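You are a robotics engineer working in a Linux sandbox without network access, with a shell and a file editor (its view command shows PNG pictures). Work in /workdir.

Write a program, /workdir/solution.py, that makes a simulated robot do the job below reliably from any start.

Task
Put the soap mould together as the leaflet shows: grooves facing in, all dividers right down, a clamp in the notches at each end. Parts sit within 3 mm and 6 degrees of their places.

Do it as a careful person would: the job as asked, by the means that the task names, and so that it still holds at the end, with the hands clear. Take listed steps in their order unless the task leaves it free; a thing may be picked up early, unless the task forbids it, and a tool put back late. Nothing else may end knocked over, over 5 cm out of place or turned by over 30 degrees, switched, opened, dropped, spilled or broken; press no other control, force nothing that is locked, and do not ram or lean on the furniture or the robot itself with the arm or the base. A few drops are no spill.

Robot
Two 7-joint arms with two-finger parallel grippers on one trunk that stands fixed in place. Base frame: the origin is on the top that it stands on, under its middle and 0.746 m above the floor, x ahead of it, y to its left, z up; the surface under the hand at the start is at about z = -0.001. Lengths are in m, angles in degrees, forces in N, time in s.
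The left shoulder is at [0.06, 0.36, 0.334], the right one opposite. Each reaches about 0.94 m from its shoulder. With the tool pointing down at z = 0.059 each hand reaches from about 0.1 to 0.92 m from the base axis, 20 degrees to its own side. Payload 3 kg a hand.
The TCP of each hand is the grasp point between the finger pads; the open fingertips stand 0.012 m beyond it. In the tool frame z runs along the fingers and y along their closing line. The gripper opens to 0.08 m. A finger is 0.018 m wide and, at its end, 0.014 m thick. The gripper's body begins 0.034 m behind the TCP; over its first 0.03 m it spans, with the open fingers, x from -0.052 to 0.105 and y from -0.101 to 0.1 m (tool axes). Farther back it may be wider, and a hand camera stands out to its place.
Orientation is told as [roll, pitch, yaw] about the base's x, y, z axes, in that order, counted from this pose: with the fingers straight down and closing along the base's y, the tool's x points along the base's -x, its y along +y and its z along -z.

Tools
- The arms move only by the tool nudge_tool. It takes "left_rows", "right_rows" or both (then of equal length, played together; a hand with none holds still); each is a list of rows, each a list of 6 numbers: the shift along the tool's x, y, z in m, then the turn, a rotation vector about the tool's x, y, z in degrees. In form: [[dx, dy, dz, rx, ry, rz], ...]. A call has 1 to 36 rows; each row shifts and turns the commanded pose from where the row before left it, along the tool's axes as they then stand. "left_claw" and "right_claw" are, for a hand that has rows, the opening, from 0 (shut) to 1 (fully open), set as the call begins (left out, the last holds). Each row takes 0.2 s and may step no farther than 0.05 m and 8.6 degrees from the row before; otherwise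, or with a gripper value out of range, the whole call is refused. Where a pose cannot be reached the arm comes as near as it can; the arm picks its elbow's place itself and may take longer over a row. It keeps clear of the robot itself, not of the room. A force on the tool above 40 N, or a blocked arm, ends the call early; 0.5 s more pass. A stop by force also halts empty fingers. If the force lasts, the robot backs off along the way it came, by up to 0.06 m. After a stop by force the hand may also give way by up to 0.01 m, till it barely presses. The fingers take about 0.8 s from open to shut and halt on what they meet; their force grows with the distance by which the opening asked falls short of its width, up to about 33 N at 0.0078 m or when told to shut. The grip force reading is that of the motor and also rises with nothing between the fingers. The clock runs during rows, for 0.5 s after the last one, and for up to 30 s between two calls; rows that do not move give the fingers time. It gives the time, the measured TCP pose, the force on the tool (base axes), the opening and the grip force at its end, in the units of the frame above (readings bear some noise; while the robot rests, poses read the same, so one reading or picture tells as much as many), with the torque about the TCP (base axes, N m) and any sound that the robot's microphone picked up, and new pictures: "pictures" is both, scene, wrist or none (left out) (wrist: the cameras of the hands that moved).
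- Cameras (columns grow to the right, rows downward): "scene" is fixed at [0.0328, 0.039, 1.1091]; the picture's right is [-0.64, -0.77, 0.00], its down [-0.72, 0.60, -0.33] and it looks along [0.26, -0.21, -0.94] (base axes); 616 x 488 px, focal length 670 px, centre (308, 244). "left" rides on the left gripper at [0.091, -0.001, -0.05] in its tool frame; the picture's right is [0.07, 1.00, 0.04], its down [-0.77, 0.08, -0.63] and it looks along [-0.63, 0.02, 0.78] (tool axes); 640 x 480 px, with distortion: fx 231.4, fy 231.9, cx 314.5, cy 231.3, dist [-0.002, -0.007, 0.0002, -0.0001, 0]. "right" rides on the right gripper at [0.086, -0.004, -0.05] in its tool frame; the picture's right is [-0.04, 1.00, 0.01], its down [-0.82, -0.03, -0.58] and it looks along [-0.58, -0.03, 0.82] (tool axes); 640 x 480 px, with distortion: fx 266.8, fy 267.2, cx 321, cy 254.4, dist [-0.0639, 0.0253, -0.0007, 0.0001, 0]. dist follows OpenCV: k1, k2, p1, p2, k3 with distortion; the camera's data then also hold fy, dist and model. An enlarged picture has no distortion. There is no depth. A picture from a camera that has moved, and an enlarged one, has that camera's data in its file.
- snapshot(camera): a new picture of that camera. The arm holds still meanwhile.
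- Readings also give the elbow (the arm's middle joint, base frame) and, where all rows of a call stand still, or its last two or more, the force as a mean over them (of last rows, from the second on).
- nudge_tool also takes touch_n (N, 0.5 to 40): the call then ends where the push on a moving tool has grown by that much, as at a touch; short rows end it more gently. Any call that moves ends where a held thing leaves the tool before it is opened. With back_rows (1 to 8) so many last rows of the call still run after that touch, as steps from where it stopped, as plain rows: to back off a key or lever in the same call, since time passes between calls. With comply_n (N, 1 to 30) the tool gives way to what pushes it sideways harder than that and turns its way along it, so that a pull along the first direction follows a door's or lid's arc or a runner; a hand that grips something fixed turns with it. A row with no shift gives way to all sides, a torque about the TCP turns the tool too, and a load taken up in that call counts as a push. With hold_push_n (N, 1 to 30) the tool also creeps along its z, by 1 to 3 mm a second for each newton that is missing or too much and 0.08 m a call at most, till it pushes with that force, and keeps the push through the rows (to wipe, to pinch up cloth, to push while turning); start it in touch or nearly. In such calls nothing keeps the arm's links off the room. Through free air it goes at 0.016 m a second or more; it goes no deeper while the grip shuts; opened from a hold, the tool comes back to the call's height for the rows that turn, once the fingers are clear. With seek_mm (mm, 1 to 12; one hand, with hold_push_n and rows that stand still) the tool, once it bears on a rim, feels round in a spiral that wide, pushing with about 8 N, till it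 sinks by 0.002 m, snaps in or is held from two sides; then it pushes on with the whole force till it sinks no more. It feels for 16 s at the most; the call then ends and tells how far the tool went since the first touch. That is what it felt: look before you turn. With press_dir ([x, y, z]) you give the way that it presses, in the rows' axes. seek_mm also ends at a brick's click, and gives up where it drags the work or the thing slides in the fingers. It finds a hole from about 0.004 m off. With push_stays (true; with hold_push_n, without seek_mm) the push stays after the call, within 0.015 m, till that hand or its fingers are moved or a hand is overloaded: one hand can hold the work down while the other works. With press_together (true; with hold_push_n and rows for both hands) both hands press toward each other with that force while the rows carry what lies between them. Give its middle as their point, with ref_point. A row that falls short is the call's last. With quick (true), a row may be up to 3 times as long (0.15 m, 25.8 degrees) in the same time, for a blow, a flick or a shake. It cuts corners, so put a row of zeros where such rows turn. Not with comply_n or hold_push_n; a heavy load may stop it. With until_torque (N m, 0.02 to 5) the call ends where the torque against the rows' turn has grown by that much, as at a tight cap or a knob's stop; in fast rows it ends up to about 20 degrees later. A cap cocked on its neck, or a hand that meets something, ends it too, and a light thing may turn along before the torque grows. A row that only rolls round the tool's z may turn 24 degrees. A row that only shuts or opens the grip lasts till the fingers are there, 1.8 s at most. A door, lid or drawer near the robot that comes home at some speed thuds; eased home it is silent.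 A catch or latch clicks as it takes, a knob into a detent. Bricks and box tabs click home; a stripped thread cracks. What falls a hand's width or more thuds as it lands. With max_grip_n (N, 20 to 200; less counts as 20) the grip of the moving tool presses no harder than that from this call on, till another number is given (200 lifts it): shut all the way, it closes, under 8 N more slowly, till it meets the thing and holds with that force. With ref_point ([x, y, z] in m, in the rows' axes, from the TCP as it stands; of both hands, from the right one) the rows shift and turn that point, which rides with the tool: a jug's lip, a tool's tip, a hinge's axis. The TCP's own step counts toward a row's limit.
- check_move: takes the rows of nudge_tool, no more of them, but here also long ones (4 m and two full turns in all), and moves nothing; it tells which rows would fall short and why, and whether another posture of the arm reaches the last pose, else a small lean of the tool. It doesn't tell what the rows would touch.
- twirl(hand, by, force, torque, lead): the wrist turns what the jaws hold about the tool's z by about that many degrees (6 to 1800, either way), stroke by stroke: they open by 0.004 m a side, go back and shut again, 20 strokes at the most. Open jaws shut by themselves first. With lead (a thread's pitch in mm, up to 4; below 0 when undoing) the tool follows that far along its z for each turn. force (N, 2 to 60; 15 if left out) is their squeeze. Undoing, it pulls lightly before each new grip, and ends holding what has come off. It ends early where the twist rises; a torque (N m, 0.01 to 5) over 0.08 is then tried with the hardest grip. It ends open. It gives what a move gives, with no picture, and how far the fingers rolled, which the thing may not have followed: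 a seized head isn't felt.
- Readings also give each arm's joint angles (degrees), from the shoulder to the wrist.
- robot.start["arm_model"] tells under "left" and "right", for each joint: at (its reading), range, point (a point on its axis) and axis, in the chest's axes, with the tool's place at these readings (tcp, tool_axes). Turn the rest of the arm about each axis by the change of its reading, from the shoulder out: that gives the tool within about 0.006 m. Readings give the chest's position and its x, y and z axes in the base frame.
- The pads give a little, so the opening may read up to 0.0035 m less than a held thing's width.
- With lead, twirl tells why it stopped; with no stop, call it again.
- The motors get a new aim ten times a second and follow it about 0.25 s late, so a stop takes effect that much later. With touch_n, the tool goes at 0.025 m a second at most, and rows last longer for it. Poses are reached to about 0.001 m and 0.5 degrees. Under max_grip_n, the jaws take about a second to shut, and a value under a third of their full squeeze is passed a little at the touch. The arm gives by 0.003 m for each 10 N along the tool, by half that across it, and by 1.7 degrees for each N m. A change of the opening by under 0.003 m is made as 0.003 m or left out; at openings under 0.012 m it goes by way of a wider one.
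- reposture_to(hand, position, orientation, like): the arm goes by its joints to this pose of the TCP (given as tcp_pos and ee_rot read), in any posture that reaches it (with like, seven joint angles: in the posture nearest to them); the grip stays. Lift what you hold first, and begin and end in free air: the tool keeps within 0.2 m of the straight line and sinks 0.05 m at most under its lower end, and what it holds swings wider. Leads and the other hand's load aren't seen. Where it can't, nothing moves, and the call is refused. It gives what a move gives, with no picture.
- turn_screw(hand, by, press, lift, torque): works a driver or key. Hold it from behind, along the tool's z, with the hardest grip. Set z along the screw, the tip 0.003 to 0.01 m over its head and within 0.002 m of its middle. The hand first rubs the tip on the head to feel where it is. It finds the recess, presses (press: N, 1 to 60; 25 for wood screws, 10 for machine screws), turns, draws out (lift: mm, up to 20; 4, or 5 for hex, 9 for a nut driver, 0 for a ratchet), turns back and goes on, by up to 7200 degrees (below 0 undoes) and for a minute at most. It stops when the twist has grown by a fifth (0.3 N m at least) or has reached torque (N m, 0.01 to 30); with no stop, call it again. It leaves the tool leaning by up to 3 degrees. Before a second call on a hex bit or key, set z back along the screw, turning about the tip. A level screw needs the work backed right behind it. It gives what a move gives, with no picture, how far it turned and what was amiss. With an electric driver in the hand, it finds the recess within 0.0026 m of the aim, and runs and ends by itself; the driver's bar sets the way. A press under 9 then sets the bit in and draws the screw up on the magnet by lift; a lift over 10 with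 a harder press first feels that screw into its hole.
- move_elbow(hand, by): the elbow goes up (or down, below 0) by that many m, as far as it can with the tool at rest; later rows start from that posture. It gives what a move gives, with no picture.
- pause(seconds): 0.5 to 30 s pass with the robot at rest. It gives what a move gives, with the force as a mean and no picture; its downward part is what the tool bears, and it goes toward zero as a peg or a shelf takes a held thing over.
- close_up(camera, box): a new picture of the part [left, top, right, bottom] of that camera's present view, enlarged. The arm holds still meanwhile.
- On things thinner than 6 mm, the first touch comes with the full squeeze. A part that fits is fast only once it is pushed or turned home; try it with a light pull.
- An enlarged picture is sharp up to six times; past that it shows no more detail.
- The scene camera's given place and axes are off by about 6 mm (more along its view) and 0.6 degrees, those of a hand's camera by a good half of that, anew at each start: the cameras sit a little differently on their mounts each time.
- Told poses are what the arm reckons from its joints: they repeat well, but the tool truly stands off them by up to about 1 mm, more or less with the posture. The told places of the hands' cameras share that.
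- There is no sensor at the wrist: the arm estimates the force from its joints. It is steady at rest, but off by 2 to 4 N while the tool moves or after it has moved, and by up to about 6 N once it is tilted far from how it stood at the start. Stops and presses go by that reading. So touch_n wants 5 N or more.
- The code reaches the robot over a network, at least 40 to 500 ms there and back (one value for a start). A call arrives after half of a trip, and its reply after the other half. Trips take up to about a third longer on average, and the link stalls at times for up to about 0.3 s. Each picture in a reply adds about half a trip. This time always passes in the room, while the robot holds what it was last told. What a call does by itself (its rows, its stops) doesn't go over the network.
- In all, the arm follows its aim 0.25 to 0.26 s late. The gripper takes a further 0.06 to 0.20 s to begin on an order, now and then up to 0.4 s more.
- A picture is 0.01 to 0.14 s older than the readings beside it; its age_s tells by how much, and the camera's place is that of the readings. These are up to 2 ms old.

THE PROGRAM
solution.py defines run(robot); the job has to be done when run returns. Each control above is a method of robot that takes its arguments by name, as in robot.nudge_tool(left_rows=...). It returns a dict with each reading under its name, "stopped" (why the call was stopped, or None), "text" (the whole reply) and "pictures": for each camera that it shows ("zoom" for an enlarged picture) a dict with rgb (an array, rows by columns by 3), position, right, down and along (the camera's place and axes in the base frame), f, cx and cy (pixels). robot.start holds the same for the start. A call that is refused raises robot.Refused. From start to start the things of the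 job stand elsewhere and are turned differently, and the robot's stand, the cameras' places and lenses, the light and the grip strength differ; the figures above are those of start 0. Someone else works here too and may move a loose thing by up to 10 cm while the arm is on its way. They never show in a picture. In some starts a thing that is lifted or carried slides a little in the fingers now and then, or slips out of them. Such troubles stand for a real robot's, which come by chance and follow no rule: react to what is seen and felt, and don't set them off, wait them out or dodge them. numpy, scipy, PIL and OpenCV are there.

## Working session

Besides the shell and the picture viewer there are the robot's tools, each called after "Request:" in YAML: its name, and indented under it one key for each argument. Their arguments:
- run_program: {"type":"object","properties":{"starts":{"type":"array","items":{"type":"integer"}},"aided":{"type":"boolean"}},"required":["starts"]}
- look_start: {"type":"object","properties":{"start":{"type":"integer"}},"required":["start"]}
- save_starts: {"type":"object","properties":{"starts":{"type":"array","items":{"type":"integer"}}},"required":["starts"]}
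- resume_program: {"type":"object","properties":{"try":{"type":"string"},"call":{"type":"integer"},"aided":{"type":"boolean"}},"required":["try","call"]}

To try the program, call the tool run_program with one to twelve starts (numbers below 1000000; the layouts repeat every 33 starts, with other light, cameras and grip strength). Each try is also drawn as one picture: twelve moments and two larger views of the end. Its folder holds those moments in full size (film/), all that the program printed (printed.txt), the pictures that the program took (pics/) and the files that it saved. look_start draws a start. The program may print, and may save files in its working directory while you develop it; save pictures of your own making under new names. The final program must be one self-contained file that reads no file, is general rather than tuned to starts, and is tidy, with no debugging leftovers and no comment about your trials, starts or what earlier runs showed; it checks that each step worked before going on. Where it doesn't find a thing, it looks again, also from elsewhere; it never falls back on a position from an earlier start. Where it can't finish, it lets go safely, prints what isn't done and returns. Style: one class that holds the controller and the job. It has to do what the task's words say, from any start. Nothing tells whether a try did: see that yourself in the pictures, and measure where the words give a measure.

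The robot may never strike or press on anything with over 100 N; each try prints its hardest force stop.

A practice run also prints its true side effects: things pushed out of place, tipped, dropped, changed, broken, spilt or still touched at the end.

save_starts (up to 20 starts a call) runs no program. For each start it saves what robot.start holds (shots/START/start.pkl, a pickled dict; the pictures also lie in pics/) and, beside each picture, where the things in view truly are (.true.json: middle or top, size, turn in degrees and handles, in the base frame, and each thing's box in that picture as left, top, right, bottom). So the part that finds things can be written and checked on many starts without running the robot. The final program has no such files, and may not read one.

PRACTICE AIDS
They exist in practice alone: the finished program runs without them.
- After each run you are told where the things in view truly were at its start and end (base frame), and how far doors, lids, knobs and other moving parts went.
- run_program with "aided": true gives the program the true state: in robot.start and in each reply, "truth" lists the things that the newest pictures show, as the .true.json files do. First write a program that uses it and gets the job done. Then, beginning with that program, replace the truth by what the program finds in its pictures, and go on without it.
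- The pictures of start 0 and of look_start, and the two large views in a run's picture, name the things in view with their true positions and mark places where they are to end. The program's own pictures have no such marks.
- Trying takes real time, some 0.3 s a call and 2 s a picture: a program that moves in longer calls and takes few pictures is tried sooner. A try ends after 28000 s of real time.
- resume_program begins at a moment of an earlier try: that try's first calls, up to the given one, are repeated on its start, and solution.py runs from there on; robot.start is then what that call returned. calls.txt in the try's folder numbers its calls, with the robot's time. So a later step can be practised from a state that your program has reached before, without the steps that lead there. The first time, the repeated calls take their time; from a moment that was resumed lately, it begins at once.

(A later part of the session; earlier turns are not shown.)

```bash
cd /workdir && cat src/e_find.py
```

```text
    # ---------------------------------------------------------------- finding things

    @staticmethod
    def analyse(picture):
        """Adds a picture's line segments, its tint, and how much edge there is in each of eight directions."""
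        if hasattr(picture, "segments"):
            return
        rgb = cv2.GaussianBlur(picture.rgb.astype(np.float32), (0, 0), 0.7)
        bright = rgb.mean(2)
        picture.tint = (rgb[..., 0] - rgb[..., 2]) / (rgb[..., 0] + rgb[..., 2] + 10)
        detector = cv2.createLineSegmentDetector(quant=1.5, sigma_scale=0.4)
        segments = []
        for channel in (90 * np.log(bright + 20) - 270, 160 * picture.tint + 110):
            found = detector.detect(channel.clip(0, 255).astype(np.uint8))[0]
            ends = np.zeros((0, 2, 2)) if found is None else found.reshape(-1, 2, 2)
            length = norm(ends[:, 1] - ends[:, 0], axis=1)
            segments.append(ends[np.argsort(-length)[:min(120, (length > 22).sum())]])
        picture.segments = np.vstack(segments)
        dy, dx = np.gradient(rgb, axis=(0, 1))
        doubled = ((dx + 1j * dy) ** 2).sum(2) / (bright + 25) ** 2
        strength = (abs(doubled) / (abs(doubled) + 0.08 ** 2)).astype(np.float32)
        angle = np.angle(doubled).astype(np.float32)
        layers = [cv2.dilate(strength * (3 * np.cos(angle - i * np.pi / 4) - 1.8).clip(0, 1), None) for i in range(8)]
        picture.edginess = np.dstack([(255 * cv2.GaussianBlur(layer, (0, 0), 1)).astype(np.uint8) for layer in layers])

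    def lines(self, pictures, tolerance):
        """Straight edges in space (pairs of end points) that pictures from three places or more agree on."""
        rays, eyes = [], []
        for picture in pictures:
            self.analyse(picture)
            camera, ends = self.camera(picture), (picture.segments - picture.centre) / picture.focal
            rays.append(np.dstack([ends, np.ones((len(ends), 2))]) @ camera[:3, :3].T)
            eyes.append(np.tile(camera[:3, 3], (len(ends), 1)))
        rays, eyes = unit(np.vstack(rays)), np.vstack(eyes)
        station = np.unique(eyes.round(3), axis=0, return_inverse=True)[1].ravel()
        planes, course = unit(np.cross(rays[:, 0], rays[:, 1])), unit(rays[:, 1] - rays[:, 0])
        levels, half = (eyes * planes).sum(1), (rays[:, 1] * course).sum(1)

        def votes(mates, backing):
            firsts = np.flatnonzero(np.diff(station[mates], prepend=-1))
            return np.maximum.reduceat(backing, firsts, axis=-1).sum(-1)

        proposals = []
        for i, (ray, eye) in enumerate(zip(rays, eyes)):
            depth = (levels - planes @ eye) / (ray @ planes.T + 1e-12)
            height = eye[2] + depth * ray[:, 2:]
            mates = np.flatnonzero(((depth > 0.08) & (depth < 0.7) & (height > -0.02) & (height < 0.28)).all(0)
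                                   & (abs(planes @ planes[i]) < 0.992))
            ends = eye + depth[:, mates, None] * ray[:, None]
            bearing = np.einsum("emk,mk->em", unit(ends - eyes[mates]), course[mates])
            low, high = bearing.min(0), bearing.max(0)
            shared = np.minimum(high, half[mates]) - np.maximum(low, -half[mates])
            shared /= np.maximum(high - low, 2 * half[mates])
            mates, ends, shared = mates[shared > 0.3], ends[:, shared > 0.3], shared[shared > 0.3]
            if len(mates) > 1:
                miss = abs(ends @ planes[mates].T - levels[mates]).max(0)
                backing = shared * np.maximum(0, 1 - (miss / tolerance) ** 2)
                best = votes(mates, backing).argmax()
                proposals.append((votes(mates, backing[best]), i, ends[:, best].copy(), mates, backing[best].copy()))
        lines, free = [], np.ones(len(rays), bool)
        for _, i, ends, mates, backing in sorted(proposals, key=lambda proposal: -proposal[0]):
            if free[i] and votes(mates, backing * free[mates]) > 1.2:
                lines.append(ends)
                free[i] = free[mates[backing > 0.2]] = False
        return np.reshape(lines, (-1, 2, 3))

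    def rate(self, kind, places, pictures, count):
        """A quick score from 0 to 1 for each of many poses of a thing, from its edges and its tint."""
        shape = self.shapes[kind]
        some = np.flatnonzero(shape.convex)
        some = some[np.linspace(0, len(some) - 1, min(count, len(some))).astype(int)]
        spots = np.r_[grid((-0.6, 0.6), [0], [0.4]), grid((-0.95, -0.25, 0.25, 0.95), [0], [0.9])] * shape.half
        middles, ends = shape.middle[some].astype(np.float32), (shape.middle + shape.arm)[some].astype(np.float32)
        sums = np.zeros((4, len(places)))
        for picture in pictures:
            chosen = np.flatnonzero(self.project(picture, places, middles[::8])[3].any(1))
            near = places[chosen]
            eye = np.einsum("nji,nj->ni", near[:, :3, :3], self.camera(picture)[:3, 3] - near[:, :3, 3])
            a, b = (eye @ face[some].T > (shape.middle * face).sum(1)[some] for face in (shape.face1, shape.face2))
            x, y, _, inside = self.project(picture, near, middles)
            end_x, end_y, _, _ = self.project(picture, near, ends)
            layer = np.rint(np.arctan2(end_x - x, y - end_y) * 8 / np.pi).astype(int) & 7
            edginess = picture.edginess[np.rint(y * inside).astype(int), np.rint(x * inside).astype(int), layer]
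            weight = inside * ((a != b) + 0.4 * (a & b))
            sums[:2, chosen] += (weight * edginess).sum(1) / 255, weight.sum(1)
            x, y, _, inside = self.project(picture, near, spots)
            tint = picture.tint[np.rint(y * inside).astype(int), np.rint(x * inside).astype(int)]
            sums[2:, chosen] += (inside & ((tint < TINT[kind][0]) | (tint > TINT[kind][1]))).sum(1), inside.sum(1)
        return sums[0] / (sums[1] + 0.3 * len(some)) * (1 - sums[2] / (sums[3] + 1))

    def guesses(self, kind, lines, pictures, upright):
        """Poses of a thing that lay one of its long edges along a line, the most likely first."""
        half = self.shapes[kind].half
        rolls = {"leaflet": (-30, 30), "long divider": range(-12, 13, 4), "cross divider": range(-12, 13, 4),
                 "clamp": (0, 90, 180, 270)}.get(kind, (0,)) if upright else range(0, 360, 6)
        around = np.array([pose(roll=roll) @ frame(edge * half) @ pose(yaw=yaw) for roll in rolls
                           for edge in grid([0], (-1, 1), (-1, 1)) for yaw in (0, 180)[:1 + ("wall" in kind)]])
        places = [np.zeros((0, 4, 4))]
        for line in lines:
            length, course = norm(line[1] - line[0]), unit(line[1] - line[0])
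            if min(0.5 * half[0], 0.05) < length < 2.2 * half[0] and abs(course[2]) < (0.12 if upright else 0.95):
                side = unit(np.cross([0, 0, 1], course))
                play = abs(half[0] - length / 2)
                slides = np.linspace(-play, play, int(play / 0.003) + 2)[:, None]
                along = frame(line.mean(0) + slides * course, np.c_[course, side, np.cross(course, side)])
                batch = (along[:, None] @ around).reshape(-1, 4, 4)
                foot = batch[:, 2, 3] - abs(batch[:, 2, :3]) @ half - self.table
                places.append(batch[(foot > -0.01) & (foot < (0.03 if upright else 0.1))])
        return self.rank(kind, np.vstack(places), pictures)

    def rank(self, kind, places, pictures):
        """The best rated of many poses, leaving out those that are close to a better one."""
        some = pictures[::3] if len(places) > 30000 and len(pictures) > 3 else pictures
        for count, keep, views in ((16, 2000, some), (150, 400, pictures)):
            score = np.concatenate([self.rate(kind, batch, views, count)
                                    for batch in np.array_split(places, len(places) // 10000 + 1)])
            places = places[np.argsort(-score)[:keep]]
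        tops = carry(places, grid([0], [0], (-1, 1)) * self.shapes[kind].half)
        same = norm(tops[:, None] - tops, axis=3).max(2) < 0.012
        return places[~np.tril(same, -1).any(1)]

    def clashes(self, part):
        """Whether a part is taken to be where it can't be: largely within another thing, or running through one."""
        place, half = where(part), self.shapes[part.kind].half
        spots = carry(place, grid(np.linspace(-0.9, 0.9, 9), [0], (-0.55, 0, 0.55)) * half)
        spine = carry(place, grid((-0.9, 0.9), (-1, 1), [-0.55 if part.kind == "long divider" else 0.55]) * half)
        for other in self.things:
            shape = self.shapes[other.kind]
            within = box_distance(spots, where(other), shape.half) < (0.008 if other.kind == "leaflet" else 0.001)
            through = all(crosses(spine[[i]], spine[i + 2], where(other), shape.low, shape.high)[0] for i in (0, 1))
            if other is not part and (within.mean() >= 0.25 or through):
                return True
        return False

    @staticmethod
    def likenesses(part):
        """A part's pose, and those that differ from it only in the side that its cuts are on."""
        turns = grid([0] if part.kind == "end wall" else [0, 180], [0, 180] if "wall" in part.kind else [0])
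        return [where(part) @ pose(roll=roll, yaw=yaw) for roll, yaw in turns]

    def find(self, pictures, only_upright=False):
        """Adds the missing parts that the pictures show to the known things."""
        wanted = {kind: count for kind, count in self.missing().items() if count}
        if not wanted:
            return
        lines = self.lines(pictures, 0.0015)
        for thing in self.things:
            distance = box_distance(lines, where(thing), self.shapes[thing.kind].half)
            lines = lines[distance.max(1) > 0.002]
        found = []
        for kind, count in wanted.items():
            places = [where(self.base) @ seat.ways[0] for seat in self.free_seats(kind)]
            for upright in [True] if only_upright else [True, False]:
                places += list(self.guesses(kind, lines, pictures, upright)[:count + 5])
            for place in places:
                part = link(place, kind=kind, slack=slack((4, 2, 2), (3, 1, 1)), seat=None,
                            failures=0, misses=0, presses=0)
                self.fit(pictures, [part], cameras=False)
                part.merit = min(part.quality, 0.1 + self.rate(kind, part.local[None], pictures, 150)[0])
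                found.append(part)
        for part in sorted(found, key=lambda part: -part.merit):
            if self.missing()[part.kind] and part.merit > 0.3 and not self.clashes(part):
                places = self.likenesses(part)
                # A divider that stands in the mould hides its slits: it is the way up that it was put in.
                if "divider" in part.kind and self.on_base(part):
                    places = [place for place in places if place[2, 2] > -0.9]
                self.choose(pictures, [part], places)
                # An end wall looks the same upside down: take it to have turned as little as may be.
                if part.kind == "end wall" and part.local[:3, 0] @ self.lost_course + 1.5 * part.local[2, 2] < 0:
                    part.local = part.local @ pose(pitch=180)
                dbg('found', part.kind, round(part.merit, 2), round(part.quality, 2), part.seen, dtruth(self, part), 'ev', round(part.evidence))  #DBG
                if part.quality > 0.5 and part.seen > 60 and part.evidence > self.least_evidence:
                    self.things.append(part)

    def missing(self):
        return {kind: count - sum(thing.kind == kind for thing in self.things) for kind, count in COUNT.items()}

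    def find_large(self, kind, pictures, calibrate):
        """The base or the leaflet; each hand's pictures are searched alone, as the cameras may not agree yet."""
        guesses = []
        for hand in sorted({picture.hand for picture in pictures}):
            own = [picture for picture in pictures if picture.hand == hand]
            guesses.append(self.guesses(kind, self.lines(own, 0.003), own, True)[:3])
        mounts, scale, results = [self.mount[hand].local for hand in HANDS], self.scale, []

        def try_at(place):
            for hand, mount in zip(HANDS, mounts):
                self.mount[hand].local = mount
            self.set_scale(scale)
            thing = link(place, kind=kind, slack=slack(4, 1), seat=None)
            self.fit(pictures, [thing], calibrate, cameras=False)
            return thing

        for place in np.vstack(guesses):
            thing = try_at(place)
            results.append((thing.quality * self.rate(kind, thing.local[None], pictures, 150)[0], thing.local))
        thing = try_at(max(results, key=lambda result: result[0])[1]) if results else None
        dbg(kind, np.round([r[0] for r in results], 2), thing and (thing.quality, thing.seen, dtruth(self, thing)))  #DBG
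        return thing if thing and thing.quality > 0.35 else None

    def survey(self):
        """Finds everything on the table, and measures the parts' scale and how the cameras sit."""
        self.table = 0.26
        for hand in HANDS:
            self.glide(hand, pose(z=max(0.0, 0.38 - self.told(hand)[2, 3])) @ self.told(hand), opening=FULL_OPENING)
        pictures = []
        for shift in (0, 0.04, -0.04):
            self.table = 0.26
            for hand in HANDS:
                self.retire(OTHER[hand])
                pictures += self.sweep(hand, shift)
            self.table = -0.005
            self.base = self.find_large("base", pictures, True)
            leaflet = self.find_large("leaflet", pictures, False)
            if self.base and leaflet:
                break
        else:
            raise RuntimeError("the base or the leaflet is not to be seen")
        self.things = [self.base, leaflet]
        self.bench = pose(*leaflet.local[:2, 3], yaw=skew(heading(leaflet.local)))
        self.table = self.base.local[2, 3] - self.shapes["base"].half[2] - BOARD_THICKNESS
        self.find(pictures, only_upright=True)
        for hand in HANDS[::-1]:
            for azimuth, elevation in ((180, 45), (95, 45), (30, 75), (-100, 70)):
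                if self.take_vantage(hand, self.corners(self.base), azimuth * SIDE[hand], elevation, 0.27):
                    pictures += self.shoot(hand, [self.box_around(hand, self.corners(self.base), 0.02)])
        for _ in range(2):
            self.fit(pictures, [thing for thing in self.things if thing is not leaflet], calibrate=True)
        dbg('scale', self.scale, *[(untwist(inv(self.told_mount[h]) @ self.mount[h].local) * 1e3).round(1) for h in HANDS])  #DBG
        dsave(self, 'survey', pictures)  #DBG
        self.find(pictures)
        self.note_racks()
        for thing in self.things: dbg('  ', thing.kind, round(thing.quality, 2), dtruth(self, thing))  #DBG

    def note_racks(self):
        """Notes how the racks run and where their pegs should be, going by the parts that stand in them."""
        racked = [thing for thing in self.things if thing.kind in RACKED and thing.local[2, 2] > 0.95]
        headings = np.array([heading(thing.local) for thing in racked])
        self.rack_heading = min(headings, key=lambda angle: abs(skew(headings - angle)).sum(), default=0)
        for thing, end in itertools.product(racked, (-1, 1)):
            half = self.shapes[thing.kind].half
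            self.snags.append((thing.local @ frame(half * (PEG_X * end, 0, -1)), (0.009, half[1] + 0.007, PEG_HEIGHT)))
```

```bash
cd /workdir && cat src/f_take.py
```

```text
    # ---------------------------------------------------------------- taking parts

    def grips(self, kind, side=0, bite=0.019, lean=0, anywhere=False):
        """Ways to pinch a part so deep from above, or from a side so many degrees round its length.

        With a lean, the open fingers first tip the part up on its foot by that angle, from start to tool.
        """
        legs = CLAMP_LEG * MM * self.scale if kind == "clamp" else 0
        about = pose(z=legs / 2, roll=side)
        length, width, height = abs(about[:3, :3]) @ (2 * self.shapes[kind].half - (legs, 0, legs))
        bite = min(bite, height - (0.004 if legs else 0))
        foot, neck = about @ pose(z=-height / 2), carry(about, (0, 0, (height - bite) / 2))
        righting, slant = foot @ pose(roll=lean) @ inv(foot), np.radians(abs(lean))
        usual = np.array(GRIP_X[kind]) * MM * self.scale
        spots = np.linspace(0, min(0.08, length / 2 - 0.011), 6) if anywhere else usual
        for x, tilt, yaw in grid(np.unique(np.r_[spots, -spots]), (0, -10, 10, -20, 20, -32, 32), (0, 180)):
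            beyond = abs(pose(pitch=tilt)[2, :3]) @ (0.007, 0, FINGERTIP)
            tool = about @ pose(x, 0, height / 2 - bite + beyond, pitch=tilt) @ pose(yaw=yaw) @ TOOL_DOWN
            start = frame(neck - carry(righting, neck)) @ righting @ tool @ pose(z=bite / 2 * (np.cos(slant) - 1))
            yield Record(tool=tool, start=start, righting=righting, lean=lean, flat=bite == height, width=width,
                         least=max(0.001, width - (0.009 if side % 90 else 0.0035)),
                         opening=width + bite * np.sin(slant) + 0.011,
                         cost=abs(x) / 0.025 + abs(tilt) / min(8, bite / MM) + 1.5 * (x * (yaw - 90) < 0))

    def hand_room(self, tool, opening, part):
        """How far the fingers, and the rest of the hand, stay from everything but a part."""
        balls = hand_shape(opening, fine=True)
        room = self.room_around(carry(tool, balls[:, :3]), [part]) - balls[:, 3]
        fingers = balls[:, 3] < 0.002
        return room[..., fingers].min(-1), room[..., ~fingers].min(-1)

    def reach(self, hand, tool, rise):
        """A cost, and the postures at a tool pose and straight above it; None if the arm can't move between them."""
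        for low in self.postures(hand, tool, room=(-0.02, 0.02)):
            high = self.posture(hand, pose(z=rise) @ tool, low, room=(0, 0.02))
            if high is not None and abs(high - low).max() < 40:
                tight = max(0, 12 - min(joint_room(low), joint_room(high)))
                close = max(0, 0.07 - self.clearance(hand, [low, high], PARKED)[:, 1].min())
                cost = tight / 2.5 + close / 0.007 + max(0, 75 - low[3]) / 10 + abs(low[4]) / 40 + (low[2] / 70) ** 2
                return Record(cost=cost, low=low, high=high)
        return None

    def release_height(self, part, tool):
        """How far above its seat a part has to be let go for the hand to stay clear, and the hand's room there."""
        heights = np.r_[0:5:0.5, 5:22:2] * MM
        fingers, rest = self.hand_room(frame(heights[:, None] * (0, 0, 1)) @ tool,
                                       max(0.013, 2 * self.shapes[part.kind].half[1] + 0.008), part)
        for height, room in zip(heights[fingers > 0.0012], rest[fingers > 0.0012]):
            if room > 0.003:
                return height, room
        return 0.05, 0

    def plan_seat(self, hand, part, grip, seats, limit=np.inf):
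        """The easiest seat for a part held at a grip, if there is one that costs less than a limit."""
        best = None
        for seat in seats:
            for way in seat.ways:
                tool = where(self.base) @ way @ grip
                height, room = self.release_height(part, tool)
                cost = max(0, 0.02 - room) / 0.003 + height / 0.003 + 3 * seat.failures * self.random.random()
                cost += max(0, height + 0.002 - seat.narrows[-1]) / 0.0005
                if cost < limit and height < seat.narrows[-1] + 0.002:
                    bring = self.reach(hand, pose(z=height) @ tool, seat.narrows[0] + 0.05)
                    if bring and cost + bring.cost < limit:
                        limit = cost + bring.cost
                        best = Record(cost=limit, seat=seat, way=way, postures=[bring.low, bring.high])
        return best

    @staticmethod
    def grip_styles(part, direct):
        """Costs, sides, bites and leans to try; a part that lies aslant may be tipped up or taken by its corners."""
        level = -np.degrees(np.arctan2(*where(part)[2, 1:3]))
        for side in [0] if direct else [0, 90, 180, 270]:
            lean = (level - side + 180) % 360 - 180
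            on_edge = side % 180 == 0 and part.kind != "clamp"
            yield 0, side, 0.019, 0
            if on_edge:
                yield 3, side, 0.012, 0
            if on_edge and 8 < abs(lean) < 66:
                yield 2 + abs(lean) / 8, side, 0.019, lean
            if not on_edge and not direct and 3 < abs(lean) < 42:
                yield (lean / 12) ** 2, level, 0.04, 0

    def free_grips(self, part, direct):
        """The grips that point downward and have room, their costs raised where it is tight."""
        body, board = hand_shape(0)[:-4], self.table + BOARD_THICKNESS
        ground = min(self.corners(part)[:, 2].min(), board)
        for cost, *style in self.grip_styles(part, direct):
            for grip in self.grips(part.kind, *style, not direct):
                tool = where(part) @ grip.start
                own = box_distance(carry(grip.tool, body[:, :3]), np.eye(4), self.shapes[part.kind].half) - body[:, 3]
                if tool[2, 2] > -0.55 or own.min() < 0.003:
                    continue
                fingers, rest = self.hand_room(tool, grip.opening, part)
                over_pegs = (carry(tool, body[:, :3])[:, 2] - body[:, 3]).min() - board - PEG_HEIGHT
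                tips = carry(tool, hand_shape(grip.opening, fine=True)[:, :3])
                grip.cost += (cost + max(0, 0.004 - fingers) / 0.0007 + max(0, 0.015 - rest, -over_pegs) / 0.003
                              + 5 * sum(box_distance(tips, *snag).min() < 0.002 for snag in self.snags)
                              + part.failures * (1 + 3 * self.random.random()))
                if fingers < 0.002:
                    grip.opening -= min(0.0085, 0.0055 - fingers)
                    fingers, rest = self.hand_room(tool, grip.opening, part)
                if fingers > -0.0025 and rest > 0.002 and tips[:, 2].min() > ground - 0.001:
                    yield grip

    def plan_pass(self, giver, part, hold, width, seats, limit=np.inf):
        """The easiest grip for the other hand to take a held part over and seat it, if under a limit."""
        theirs, options, best = hand_shape(width + 0.008), [], None
        for grip in self.grips(part.kind):
            own = hand_shape(grip.opening)
            apart = (norm(carry(inv(hold) @ grip.tool, own[:, :3])[:, None] - theirs[:, :3], axis=2)
                     - own[:, 3:] - theirs[:, 3]).min()
            if apart > 0.008:
                cost = PASS_COST + grip.cost + max(0, 0.045 - apart) / 0.003 + part.failures * self.random.random()
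                options.append((cost, grip))
        for cost, grip in sorted(options, key=lambda option: option[0])[:20]:
            bring = cost < limit and self.plan_seat(OTHER[giver], part, grip.tool, seats, limit - cost)
            if bring:
                limit = cost + bring.cost
                best = Record(cost=limit, grip=grip)
        return best

    def plan_fetch(self, parts, seats):
        """The easiest choice of part, hand and grip: to go straight to a seat, or by way of the other hand."""
        best = None
        for direct in (True, False):
            options = [(part, grip, hand) for part in parts for grip in self.free_grips(part, direct) for hand in HANDS]
            for part, grip, hand in sorted(options, key=lambda option: option[1].cost):
                limit = best.cost - grip.cost - (0 if direct else 2) if best else np.inf
                least = 0 if direct else PASS_COST
                fetch = limit > least and self.reach(hand, where(part) @ grip.start, 0.1)
                if fetch and limit - fetch.cost > least:
                    bring = (self.plan_seat(hand, part, grip.tool, seats, limit - fetch.cost) if direct
                             else self.plan_pass(hand, part, grip.tool, grip.width, seats, limit - fetch.cost))
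                    if bring:
                        best = Record(cost=grip.cost + fetch.cost + bring.cost, part=part, grip=grip, hand=hand,
                                      over=fetch.high)
            if best and best.cost < 2 * PASS_COST:
                break
        return best

    def sight(self, hand, part):
        """Looks at a part once more from a little way off."""
        passed, before = part is self.held[OTHER[hand]], where(part)
        part.slack = slack(3, (6, 3, 3)) if passed else slack((1.5, 1.5, 0.7), (2, 0.7, 0.7))
        pictures = [self.shoot(each, [self.box_around(each, self.corners(part), 0.01)])[0]
                    for each in (HANDS if passed else [hand])]
        self.fit(pictures, [part])
        if passed and part.quality < 0.55:
            self.regain(part)
        dbg('grasp', dsave(self, 'pick', pictures), hand, part.kind, round(part.quality, 2), part.seen, dfmt(inv(before) @ where(part)))  #DBG
        distance, angle = gap(before, where(part))
        if part.quality < 0.45 or distance > 0.015 or angle > 12 or self.clashes(part):
            raise RuntimeError(f"the {part.kind} is not where it was")

    def grasp(self, hand, part, grip):
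        """Closes the fingers on a part that lies free or is in the other hand."""
        self.sight(hand, part)
        part.misses += 1
        to_told = self.tool[hand].told @ inv(self.tool[hand].local)
        tool = to_told @ where(part) @ grip.start
        if not any(self.glide(hand, tool @ pose(z=-0.028), opening=grip.opening, rest=2, touch_n=12) for _ in range(2)):
            raise RuntimeError(f"the {hand} hand doesn't get to the {part.kind}")
        self.glide(hand, tool @ pose(z=0.003 * grip.flat), step=0.005 - 0.003 * grip.flat, touch_n=7)
        dbg('  grip', dfmt(grip.tool @ TOOL_DOWN), round(grip.lean), 'short', dfmt(inv(tool) @ self.told(hand)))  #DBG
        if gap(self.told(hand), tool)[0] < 0.004:
            if grip.lean:
                part.local = part.local @ grip.righting
                self.glide(hand, to_told @ where(part) @ grip.tool, step=0.004, touch_n=10)
            self.glide(hand, rest=1, opening=0)
        else:
            self.snags += [(self.told(hand) @ pose(0, side * (grip.opening / 2 + 0.007), FINGERTIP + 0.004), 0.004)
                           for side in (-1, 1)]
        dbg('  width', self.opening(hand), round(grip.width, 4), self.reading[hand + '_grasp_force'], self.reading[hand + '_ft_force'])  #DBG
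        if not grip.least < self.opening(hand) < grip.width + 0.002:
            self.glide(hand, rest=1, opening=grip.opening)
            self.glide(hand, self.told(hand) @ pose(z=-0.06))
            raise RuntimeError(f"the fingers missed the {part.kind}")
        shift = inv(grip.tool) @ inv(where(part)) @ where(self.tool[hand])
        shift = pose(shift[0, 3], 0, shift[2, 3], pitch=np.degrees(untwist(shift)[4]))
        if part is self.held[OTHER[hand]]:
            self.let_go(OTHER[hand])
        part.local, part.parent, part.width = inv(grip.tool @ shift), self.tool[hand], self.opening(hand)
        self.held[hand], part.seat, part.attempts, part.misses = part, None, 0, 0

    def let_go(self, hand, parent=None):
        """Opens the fingers a little, backs away from the part and opens them fully."""
        part, self.held[hand] = self.held[hand], None
        hang(part, parent)
        self.glide(hand, rest=2, opening=max(0.013, part.width + 0.008))
        self.glide(hand, self.told(hand) @ pose(z=-0.03), step=0.01)
        self.glide(hand, self.told(hand) @ pose(z=-0.05))
        self.glide(hand, rest=1, opening=FULL_OPENING)

    def draw_out(self, hand):
        """Raises the gripped part a little; tells whether it had to be worked loose.

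        A part that is jammed askew between pegs is levered up on one end and turned back in line with its rack.
        """
        part, at_rest = self.held[hand], self.force(hand)[2]
        home, half = where(part), self.shapes[part.kind].half

        def comes(*places):
            self.steer(hand, *places, step=0.004, rest=2)
            dbg('  pull', at_rest, self.force(hand))  #DBG
            return self.force(hand)[2] > min(-6.5, at_rest - 8)

        if comes(pose(z=0.013) @ home):
            return False
        first, askew = np.sign(self.force(hand) @ home[:3, 0] + 1e-6), skew(heading(home) - self.rack_heading)
        for end, angle in ((first, 11), (-first, 11), (first, 17), (-first, 17)) * (not self.on_base(part)):
            corner, pegs = frame(half * (end, 0, -1)), frame(half * (PEG_X * end, 0, 0))
            levered = [home @ corner @ pose(pitch=end * angle * share) @ inv(corner) for share in (0.5, 1, 1, 1)]
            turned = levered[-1] @ pegs @ pose(yaw=-np.clip(0.8 * askew, -8, 8)) @ inv(pegs)
            if comes(*levered, turned) and comes(pose(z=0.012) @ turned):
                return True
            comes(levered[-1], home)
        comes(home)
        self.let_go(hand)
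        raise RuntimeError(f"the {part.kind} is stuck")

    def pokes(self, part, spots):
        """Ways for shut fingers to come down on the first of some spots, and to go on through the others."""
        for hand, yaw, tilt in itertools.product(HANDS, range(0, 360, 45), (0, -20, 20)):
            tools = np.array(spots) @ pose(yaw=yaw, pitch=tilt) @ pose(z=FINGERTIP) @ TOOL_DOWN
            fingers, rest = self.hand_room(tools, 0, part)
            reach = rest.min() > 0.008 and self.reach(hand, tools[0], 0.08)
            if reach:
                yield Record(cost=reach.cost + abs(tilt) / 4, hand=hand, tools=tools, over=reach.high,
                             room=fingers.min())

    def plan_drag(self, part, seats):
        """A way for shut fingers to drag a part by its top to where it can be gripped, if there is one."""
        place, half = where(part), self.shapes[part.kind].half
        core = half * grid(np.linspace(-1, 1, 15), [0], (-0.9, 0, 0.9))
        tops = carry(place, np.copysign(half, place[2, :3]) * grid((0, -0.5, 0.5), [1], [abs(place[2, 2]) > 0.7]))
        for distance, bearing in grid((0.03, 0.05, 0.075), self.random.permutation(range(0, 360, 45))):
            shifts = frame(np.linspace(0, distance, 46)[:, None] * pose(yaw=heading(place) + bearing)[:3, 0])
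            room = self.room_around(carry(shifts @ place, core), [part]).min(1)
            hang(part, None, shifts[-1] @ place)
            frees = room.min() >= min(0, room[0]) and self.plan_fetch([part], seats)
            hang(part, None, place)
            options = frees and [(poke.cost - min(poke.room / MM, 4) + 3 * (i > 0) + 2 * self.random.random(), poke)
                                 for i, top in enumerate(tops)
                                 for poke in self.pokes(part, shifts[::15] @ pose(*top, yaw=heading(place)))
                                 if poke.room > 0]
            if options:
                return min(options, key=lambda option: option[0])[1]
        return None

    def drag(self, part, seats):
        """Slides a hemmed-in part to where it has more room, if it can; it has to be found again afterwards."""
        poke = self.plan_drag(part, seats)
        dbg('DRAG', part.kind, poke and (poke.hand, round(poke.cost, 1), dfmt(poke.tools[0] @ TOOL_DOWN), dfmt(poke.tools[-1] @ inv(poke.tools[0]))), dtime())  #DBG
        if poke:
            hand, tool = poke.hand, poke.tools[0]
            self.travel(hand, poke.over)
            self.glide(hand, rest=1, opening=0)
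            if self.glide(hand, pose(z=0.018) @ tool, touch_n=7):
                self.glide(hand, pose(z=-0.01) @ tool, step=0.001, touch_n=5)
                dbg('  touch', dfmt(inv(tool) @ self.told(hand)), self.force(hand), self.reading['stopped'])  #DBG
                self.glide(hand, poke.tools[-1] @ inv(tool) @ self.told(hand), step=0.003, hold_push_n=5)
                dbg('  short', dfmt(inv(poke.tools[-1]) @ self.told(hand)), self.force(hand))  #DBG
            self.forget(part)
        return bool(poke)

    def fetch(self, parts, seats):
        """Picks up the one of some parts that is easiest to bring to a seat; tells with which hand."""
        plan = self.plan_fetch(parts, seats)
        part = plan.part if plan else max(parts, key=lambda part: abs(where(part)[2, 1]) - 0.3 * part.failures)
        self.at_work, self.leads = [part], [where(part)[:3, 3]]
        hemmed_in = part.misses >= MOST_MISSES if plan else part.failures
        if (hemmed_in and self.drag(part, seats)) or not plan:
            raise RuntimeError(f"no hand could take the {part.kind} as it lay")
        hand = plan.hand
        dbg('FETCH', part.kind, hand, round(plan.cost, 1), 'clock', self.reading['clock'], dtime())  #DBG
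        self.travel(hand, plan.over)
        self.grasp(hand, part, plan.grip)
        was_jammed = self.draw_out(hand)
        self.glide(hand, *[pose(z=height) @ self.told(hand) for height in (0.007, 0.014, 0.087)])
        if was_jammed:
            for thing in self.things:
                if thing.kind in COUNT and not thing.parent:
                    hang(thing, self.base)
            self.review(self.corners(self.base))
        return hand

    def meeting(self, giver, grip):
        """Postures of both arms from which the free hand can advance to a grip on the other's part."""
        taker, hold = OTHER[giver], inv(self.held[giver].local)
        across = unit(grip[:3, 2] - hold[:3, 2]) * SIDE[giver]
        best = None
        for _ in range(250):
            up = -grip[:3, 2] - hold[:3, 2] + 0.4 * self.random.normal(size=3)
            ahead = unit(np.cross(across, up))
            place = (pose(*(0.34, 0, 0.3, 0, -15, 0) + self.random.normal(size=6) * (0.05, 0.04, 0.05, 20, 25, 30))
                     @ frame(np.zeros(3), np.array([ahead, across, np.cross(ahead, across)])))
            offer = self.posture(giver, place @ hold, room=(0.04, 0.05))
            if offer is None:
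                continue
            ready = self.posture(taker, place @ grip @ pose(z=-0.09), None, offer, (0.04, 0.02))
            if ready is None:
                continue
            ends = [self.posture(taker, place @ grip, ready), self.posture(giver, place @ hold @ pose(z=-0.08), offer)]
            if all(end is not None for end in ends):
                room = min(25, joint_room(ends + [ready, offer]).min())
                cost = abs(np.array(ends) - [ready, offer]).max() - 2 * room
                if best is None or cost < best[0]:
                    best = cost, offer, ready
        return best and best[1:]

    def hand_over(self, giver, seats, limit):
        """Passes a part to the other hand if that costs less than a limit; tells whether it did."""
        part, taker = self.held[giver], OTHER[giver]
        plan = self.plan_pass(giver, part, inv(part.local), part.width, seats, limit)
        postures = plan and self.meeting(giver, plan.grip.tool)
        if postures:
            dbg('HANDOVER', part.kind, giver, np.round(postures).tolist(), dtime())  #DBG
            self.travel(giver, postures[0])
            self.travel(taker, postures[1], False)
            self.grasp(taker, part, plan.grip)
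        return bool(postures)
```

```bash
cd /workdir && cat src/g_put.py src/h_job.py
```

```text
    # ---------------------------------------------------------------- putting parts in

    def lay_out_seats(self):
        """The places of the parts on the base, with the heights above them at which the way gets narrow."""
        for kind, foot, narrows, spots in (
                ("long wall", -SLOT_DEPTH, [SLOT_DEPTH], [(0, -SLOT_Y, 0), (0, SLOT_Y, 180)]),
                ("end wall", 0, [RIM], [(-END_X, 0, -90), (END_X, 0, 90)]),
                ("long divider", 0, [RIM], [(0, 0, 0)]),
                ("cross divider", 0, [RIM, SLIT], [(x, 0, 90) for x in (-CROSS_X, 0, CROSS_X)]),
                ("clamp", RIM - NOTCH_DEPTH - CLAMP_LEG, [CLAMP_LEG, NOTCH_DEPTH],
                 [(-CLAMP_X, 0, 90), (CLAMP_X, 0, 90)])):
            height = DESIGN["base"][0][2] / 2 + foot + DESIGN[kind][0][2] / 2
            for x, y, yaw in spots:
                place = pose(*np.array([x, y, height]) * self.scale * MM, yaw=yaw)
                ways = [place] if "wall" in kind else [place, place @ pose(yaw=180)]
                self.seats.append(Record(key=object(), kind=kind, ways=ways, failures=0,
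                                         narrows=np.array(narrows) * self.scale * MM))

    def seated(self, kind):
        return [thing for thing in self.things if thing.seat and thing.kind == kind]

    def mould(self):
        return [self.base] + [thing for thing in self.things if thing.seat]

    def mould_fits(self, least=0.35):
        """Whether the last pictures showed the base and the parts in it where they are taken to be."""
        return sum(thing.seen * (thing.quality - least) for thing in self.mould()) >= 0

    def free_seats(self, kind):
        taken = [thing.seat for thing in self.seated(kind)]
        return [seat for seat in self.seats if seat.kind == kind and seat not in taken]

    def offsets(self, part, goal):
        """Where the two lower corners of a part are from where they should end, in the goal's axes."""
        corners = grid((-1, 1), [0], [-1]) * self.shapes[part.kind].half
        return carry(inv(goal) @ where(part), corners) - corners

    def note_seat(self, part):
        """Notes the seat whose last narrow a free part has passed, if any, and how high its two ends still are."""
        part.seat = None
        for seat in self.free_seats(part.kind):
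            for way in seat.ways:
                off = self.offsets(part, where(self.base) @ way)
                if (abs(off[:, :2]).max() < 0.003 and abs(off[:, 2]).max() < seat.narrows[-1] - 0.0008
                        and gap(where(part), where(self.base) @ way)[1] < 6):
                    part.seat, part.way, part.high = seat, way, off[:, 2]
        hang(part, self.base if part.seat else None)

    def aim(self, kind, way, deep):
        """The part's final pose, going by where the mouths of its grooves and slits really are."""
        ideal = where(self.base) @ way
        if kind == "long wall":
            return ideal

        def mouth(mate, height):
            spot = carry(inv(mate.way), way[:3, 3]) * (1, 0, 0) + (0, 0, height * self.shapes[mate.kind].half[2])
            return carry(inv(ideal) @ where(mate), spot)

        mates = self.seated("end wall" if kind == "long divider" else "long wall")
        first, second = sorted((mouth(mate, 1) for mate in mates), key=lambda spot: spot[0])
        middle = (first + second) / 2
        if deep and kind == "cross divider":
            middle = 0.3 * middle + 0.7 * mouth(self.seated("long divider")[0], 0.5)
        DS.span = ((second - first) * 1e3).round(1).tolist(), (middle * 1e3).round(1).tolist()  #DBG
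        return ideal @ pose(*middle[:2], yaw=np.degrees(np.arctan2(*(second - first)[1::-1])))

    def regain(self, part):
        """Finds a held part anew, wherever along its length the fingers are and however it has swung in them."""
        pictures = [self.shoot(hand, [self.box_around(hand, self.corners(part), 0.07)])[0] for hand in HANDS]
        for picture in pictures:
            self.analyse(picture)
        dsave(self, 'regain', pictures)  #DBG
        half, gripped = self.shapes[part.kind].half[0] + 0.005, inv(part.local)[0, 3]
        swings = np.array([pose(pitch=pitch) @ pose(z=z * MM) for pitch, z in grid(range(-45, 46), range(-6, 18, 2))])
        slides = np.array([pose(gripped + x) for x in np.arange(-half, half, 0.003)])
        places = ((where(part.parent) @ swings @ part.local)[:, None] @ slides).reshape(-1, 4, 4)
        places = np.vstack([places, [where(part) @ pose(roll=roll) for roll in range(-45, 46, 3)]])
        self.choose(pictures, [part], [where(part), *self.rank(part.kind, places, pictures)[:6]])

    def measure(self, part):
        """Fits a part and the mould, in pictures of both the part's ends from both hands, and returns these."""
        half, others = self.shapes[part.kind].half, self.mould()
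        for thing in others:
            thing.slack = slack((0.5, 0.5, 0.2), (1, 0.15, 0.3))
        self.base.slack = slack((1, 1, 0.3), (0.15, 0.15, 0.4))
        part.slack = slack((3, 0.7, 3), (0.8, 4, 0.5))
        for attempt in range(3):
            before = self.corners(part)
            ends = [carry(where(part), grid([0.8 * sign, sign], [0], (-1, 0.5)) * half) for sign in (-1, 1)]
            pictures = [picture for hand in HANDS
                        for picture in self.shoot(hand, [self.box_around(hand, end, 0.02) for end in ends])]
            was = part.local  #DBG
            self.fit(pictures, others + [part])
            dbg('   m', dsave(self, 'm', pictures), ' '.join(f'{t.quality * 100:.0f}' for t in others + [part]), 'inhand', dfmt(inv(was) @ part.local), 'miss', dfmt(DS.miss), 'F', [self.reading[h + '_ft_force'] for h in HANDS if self.held[h]], (self.reading['stopped'] or '')[:17])  #DBG
            if not self.mould_fits():
                raise RuntimeError("the mould is not where it was")
            if part.quality < 0.55 and not attempt and part in self.held.values():
                self.regain(part)
            elif part.quality > 0.45 and abs(self.corners(part) - before).max() < 0.006:
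                return pictures
        raise RuntimeError(f"the {part.kind} is not to be made out")

    def steer(self, hand, *places, **options):
        """Moves the hand so that the held part goes through these poses."""
        to_tool = inv(self.held[hand].local) @ inv(self.tool[hand].local) @ self.told(hand)
        return self.glide(hand, *[place @ to_tool for place in places], **options)

    def entry(self, kind, end, lead, hook):
        """Poses about a narrow that lower one end into it, draw that end against its wall and lower the other."""
        corner = self.shapes[kind].half * (end, 0, -1)
        return [frame(corner + np.array([end * shift, 0, height]) * MM)
                @ pose(pitch=np.degrees(slant * MM / 2 / corner[0])) @ frame(-corner)
                for shift, height, slant in ((-hook, 4, lead), (-hook, 2, lead), (-hook, -2.5, lead),
                                             (0.7 * hook, -2.5, lead), (0.7 * hook, -2.5, 0), (0, -3.5, 0))]

    def watch(self, hand, spots, bearing, beside):
        """Brings a hand's camera to the side of the other hand's work."""
        if not any(self.take_vantage(hand, spots, bearing, 35, far, beside, blind)
                   for blind, far in grid((0.2, 0.5), (0.21, 0.26, 0.3, 0.35))):
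            raise RuntimeError(f"the {hand} hand finds no place to watch from")

    def check_hold(self, hand, seat):
        """Makes sure that the held part is the right way round, and can go to its seat as it sits in the fingers."""
        part = self.held[hand]
        pictures = self.measure(part)
        places = self.likenesses(part)
        self.choose(pictures, [part], places, favour=3)
        if gap(places[0], where(part))[1] > 90:
            raise RuntimeError(f"the {part.kind} is the wrong way round")
        if not self.plan_seat(hand, part, inv(part.local), [seat]):
            raise RuntimeError(f"the {part.kind} has shifted in the fingers")

    def insert(self, hand, plan):
        """Brings the held part over its seat, leads it through each narrow, takes it down and lets it go."""
        part, seat, way = self.held[hand], plan.seat, plan.way
        self.at_work = [part, seat]
        self.travel(hand, plan.postures[1])
        mouth = where(self.base) @ way @ pose(z=seat.narrows[0])
        spots = carry(mouth, grid((-1, 1), [0], (-1, 0, 1)) * self.shapes[part.kind].half)
        self.watch(OTHER[hand], spots, heading(mouth) + 90, plan.postures)
        self.steer(hand, mouth @ pose(z=0.025), step=0.005, touch_n=7)
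        self.check_hold(hand, seat)
        for deep, level in enumerate(seat.narrows):
            lead, hook = (2, 0) if deep else ENTRY[part.kind]
            level = max(level, self.release_height(part, where(self.base) @ way @ inv(part.local))[0] + 0.0035)
            for attempt in range(8):
                miss = self.random.normal(size=2) * 0.08 * attempt * MM
                path = [pose(*miss, level) @ place for place in self.entry(part.kind, (1, -1)[attempt % 2], lead, hook)]
                self.steer(hand, self.aim(part.kind, way, deep) @ path[0], step=0.003, touch_n=10)
                self.measure(part)
                goal = self.aim(part.kind, way, deep)
                dbg('over', deep, ((self.offsets(part, goal @ path[0])) * 1e3).round(1).tolist(), DS.span)  #DBG
                self.steer(hand, *[goal @ place for place in path[1:] for _ in range(2)], step=0.0015, touch_n=12)
                self.measure(part)
                off = self.offsets(part, self.aim(part.kind, way, deep))
                dbg('IN  ', deep, attempt, ((off - [0, 0, level]) * 1e3).round(1).tolist(), DS.span)  #DBG
                if off[:, 2].max() < level - 0.0015 and abs(off[:, :2]).max() < 0.002:
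                    break
            else:
                raise RuntimeError(f"the {part.kind} doesn't go in")
        for _ in range(4):
            goal = self.aim(part.kind, way, True)
            height = self.release_height(part, goal @ inv(part.local))[0]
            if self.offsets(part, goal)[:, 2].max() < height + 0.0012:
                break
            self.steer(hand, goal @ pose(z=height), step=0.003, touch_n=10, rest=2)
            self.measure(part)
            dbg('DOWN', round(height * 1e3, 1), (self.offsets(part, self.aim(part.kind, way, True)) * 1e3).round(1).tolist())  #DBG
        self.let_go(hand, self.base)
        self.measure(part)
        self.note_seat(part)
        dbg('SEAT', bool(part.seat), (self.offsets(part, where(self.base) @ way) * 1e3).round(1).tolist())  #DBG
        if not part.seat:
            raise RuntimeError(f"the {part.kind} has not stayed in its place")

    def press(self, part):
        """Pushes a part that stands high in its seat right down with shut fingers."""
        half = self.shapes[part.kind].half
        spot = where(self.base) @ part.way @ pose(0.45 * half[0] * np.sign(part.high[1] - part.high[0]), 0, half[2])
        poke = min(self.pokes(part, [spot]), key=lambda poke: poke.cost, default=None)
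        if not poke:
            raise RuntimeError(f"no hand can press the {part.kind} down")
        hand, tool = poke.hand, poke.tools[0]
        dbg('PRESS', part.kind, hand, part.high.round(4), dtime())  #DBG
        self.travel(hand, poke.over)
        self.glide(hand, pose(z=part.high.max() + 0.008) @ tool, opening=0, rest=3)
        self.glide(hand, pose(z=-0.003) @ tool, step=0.002, touch_n=5 + 5 * part.presses)
        self.glide(hand, pose(z=0.08) @ tool)
        self.glide(hand, rest=1, opening=FULL_OPENING)

    # ---------------------------------------------------------------- the job

    def forget(self, part):
        self.leads.append(where(part)[:3, 3])
        self.lost_course = where(part)[:3, 0]
        self.things.remove(part)

    def relocate(self, pictures, before):
        """Seeks the mould by its base and by a long wall; unless it is found, it keeps the poses it had before."""
        mould, lines, was, places = self.mould(), self.lines(pictures, 0.002), before[0], [self.base.local]
        for thing in [self.base] + self.seated("long wall")[:1]:
            guesses = self.guesses(thing.kind, lines, pictures, True) @ inv(thing.way if thing.seat else np.eye(4))
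            for place in guesses[abs(guesses[:, 2, 3] - was[2, 3]) < 0.013][:5]:
                yaw = (heading(place) - heading(was) + 90) % 180 - 90
                places.append(pose(*place[:2, 3], was[2, 3], yaw=yaw) @ frame(np.zeros(3), was[:3, :3]))
        self.base.slack = slack((6, 3, 1.5), (0.4, 0.4, 1))
        place_all(mould, before)
        self.choose(pictures, mould, places)
        self.fit(pictures, mould)
        if sum(thing.evidence for thing in mould) < 10:
            for thing, local in zip(mould, before):
                thing.local, thing.quality, thing.seen = local, 0, 1

    def update(self, pictures):
        """Checks the known things against new pictures, and searches these for the missing ones."""
        parts = [thing for thing in self.things if thing.kind in COUNT and thing not in self.held.values()]
        before = [thing.local for thing in self.mould()]
        for thing in parts + [self.base]:
            thing.slack = slack((1, 1, 1.5), (1.5, 0.7, 0.5))
        self.fit(pictures, [self.base] + parts)
        dbg('update', dsave(self, 'update', pictures), len(pictures), ' '.join(f'{t.kind[:6]}:{t.quality * 100:.0f}/{t.seen:.0f}' for t in [self.base] + parts if t.seen))  #DBG
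        if self.base.seen > 60 and not self.mould_fits(0.55):
            self.relocate(pictures, before)
        parts.sort(key=lambda part: part.quality)
        for part in [part for part in parts if not part.seat or self.mould_fits()]:
            if (part.seen > 30 and part.quality < 0.42) or (not part.seat and self.clashes(part)):
                self.forget(part)
        self.find(pictures)
        for thing in self.things:
            if thing.kind in COUNT and thing not in self.held.values():
                self.note_seat(thing)

    def review(self, points):
        """Looks at a place from several sides."""
        free = [hand for hand in HANDS if not self.held[hand]]
        hand = min(free, key=lambda hand: abs(norm((points.mean(0) - SHOULDER[hand])[:2]) - 0.4))
        pictures = []
        for azimuth, elevation in ((90, 50), (140, 55), (180, 50), (220, 60), (270, 60), (0, 80)):
            if self.take_vantage(hand, points, azimuth * SIDE[hand], elevation, 0.26):
                pictures += self.shoot(hand, [self.box_around(hand, points, 0.02)])
        if pictures:
            self.update(pictures)

    def recover(self):
        """After a mishap: gets the hands clear, and looks how things stand now."""
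        for hand in HANDS:
            self.rise(hand, 0.18)
            if not self.held[hand]:
                self.glide(hand, rest=1, opening=FULL_OPENING)
        if self.leads and not any(self.held.values()):
            self.review(self.leads[-1] * (1, 1, 0) + grid((-0.13, 0.13), (-0.13, 0.13), [0.03]))
        self.leads = []
        self.review(self.corners(self.base))
        if not self.mould_fits():
            self.review(self.base.local[:3, 3] + grid((-0.2, 0.2), (-0.2, 0.2), [0]))
        if not self.mould_fits():
            self.search()
        if not self.mould_fits():
            raise RuntimeError("the mould is not to be found")

    def search(self):
        """Looks over the whole table again."""
        pictures = []
        for hand in HANDS:
            if not self.held[hand]:
                pictures += self.sweep(hand, self.random.uniform(-0.04, 0.06))
        self.update(pictures)

    def proud(self, kind, presses):
        """The parts of a kind that stand high in their seats and have had fewer than so many presses."""
        return [part for part in self.seated(kind) if part.high.mean() >= HIGH and part.presses < presses]

    def undone(self, presses=MOST_PRESSES):
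        """The kinds of part, in the leaflet's order, that aren't all right down in their seats."""
        return [kind for kind in COUNT if len(self.seated(kind)) < COUNT[kind] or self.proud(kind, presses)]

    def advance(self, kind):
        """Does the next thing needed for a step of the leaflet; to do a step over, later parts come out first."""
        holder = next((hand for hand in HANDS if self.held[hand]), None)
        seats = self.free_seats(kind)
        proud = self.proud(kind, MOST_PRESSES)
        loose = [thing for thing in self.things if thing.kind == kind and not thing.seat]
        later = [thing for thing in self.things if thing.kind in ORDER[ORDER.index(kind) + 1:] and self.on_base(thing)]
        if holder and self.held[holder].kind != kind:
            self.set_aside(holder)
        elif holder:
            self.deliver(holder, seats)
        elif proud:
            proud[0].presses += 1
            self.press(proud[0])
            self.review(self.corners(self.base))
        elif loose and later:
            self.take_out(max(later, key=lambda part: (ORDER.index(part.kind), where(part)[2, 3])))
        elif loose:
            self.fetch([part for part in loose if self.on_base(part) and part.failures < 4] or loose, seats)
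        else:
            self.search()
            if self.missing()[kind] == len(seats):
                self.least_evidence /= 2
                raise RuntimeError(f"no {kind} is to be found")

    def deliver(self, hand, seats):
        """Puts the held part in; where that is hard or keeps failing, passes it on, or sets it down to grip it anew."""
        part = self.held[hand]
        part.attempts += 1
        plan = part.attempts <= 3 and self.plan_seat(hand, part, inv(part.local), seats)
        if part.attempts <= 5 and self.hand_over(hand, seats, plan.cost if plan else np.inf):
            return
        if not plan:
            self.set_aside(hand)
            raise RuntimeError(f"the {part.kind} can't be brought to its place as it was held")
        self.insert(hand, plan)

    def on_base(self, part):
        spots = carry(where(part), grid(np.linspace(-1, 1, 9), [0], (-1, 1)) * self.shapes[part.kind].half)
        return (abs(carry(inv(where(self.base)), spots)) < self.shapes["base"].half)[:, :2].all(1).any()

    def set_aside(self, hand):
        """Sets the held part down on a free spot beside the mould."""
        part = self.held[hand]
        half, grip, board = self.shapes[part.kind].half, inv(part.local), self.table + BOARD_THICKNESS
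        roll = np.degrees(np.arctan2(*-grip[1:3, 2]))
        spots = grid((-0.3, -0.22, -0.14, -0.05), (-0.42, -0.35, -0.28, 0.28, 0.35, 0.42), range(0, 360, 90))
        places = np.array([self.bench @ pose(x, y, board + half[2], roll, 0, yaw) for x, y, yaw in spots])
        feet = carry(pose(z=-half[2]) @ places, grid(np.linspace(-1, 1, 9), [0], [0]) * half)
        boxes = [(where(thing), self.shapes[thing.kind].half) for thing in self.things if thing is not part]
        room = np.min([box_distance(feet, *box) for box in boxes + self.snags], (0, 2))
        options = []
        for tool, free in zip(places @ grip, room):
            reach = free > 0.01 and self.reach(hand, tool, 0.1)
            if reach:
                options.append((reach.cost - min(free, 0.08) / 0.004, reach.high))
        if not any(self.try_travel(hand, over) for _, over in sorted(options, key=lambda option: option[0])[:5]):
            self.retire(hand)
        self.glide(hand, pose(z=self.table - self.corners(part)[:, 2].min()) @ self.told(hand), step=0.004, touch_n=7)
        dbg('ASIDE', part.kind, hand, len(options), dfmt(where(part)), dtime())  #DBG
        self.leads.append(where(part)[:3, 3])
        self.let_go(hand)

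    def take_out(self, part):
        """Takes a part off the mould, and looks how things stand then."""
        self.set_aside(self.fetch([part], [seat for seat in self.seats if seat.kind == part.kind]))
        self.recover()

    def assemble(self):
        """Works through the leaflet until a last look shows it all done."""
        while self.undone():
            while self.undone():
                self.steps += 1
                if self.steps > MOST_STEPS:
                    return
                self.advance(self.undone()[0])
            self.review(self.corners(self.base))

    def work(self):
        for _ in range(MOST_MISHAPS):
            try:
                if self.seats:
                    self.recover()
                else:
                    self.survey()
                    self.lay_out_seats()
                self.assemble()
                break
            except (RuntimeError, np.linalg.LinAlgError, self.robot.Refused) as mishap:
                print("Mishap:", mishap)
                dbg('   ', dtime())  #DBG
                for each in self.at_work:
                    each.failures += 1
        for hand in HANDS:
            try:
                if self.held[hand]:
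                    self.set_aside(hand)
                self.rise(hand, 0.18)
                self.retire(hand)
            except (RuntimeError, self.robot.Refused) as mishap:
                print("Mishap:", mishap)
        for t in self.things: dbg(t.kind, t.seat and dfmt(inv(t.way) @ t.local), end='; ')  #DBG
        left = self.undone(np.inf)
        print("Not done: " + ", ".join(left) if left else "The mould is put together.")


def run(robot):
    MouldAssembler(robot).work()
```

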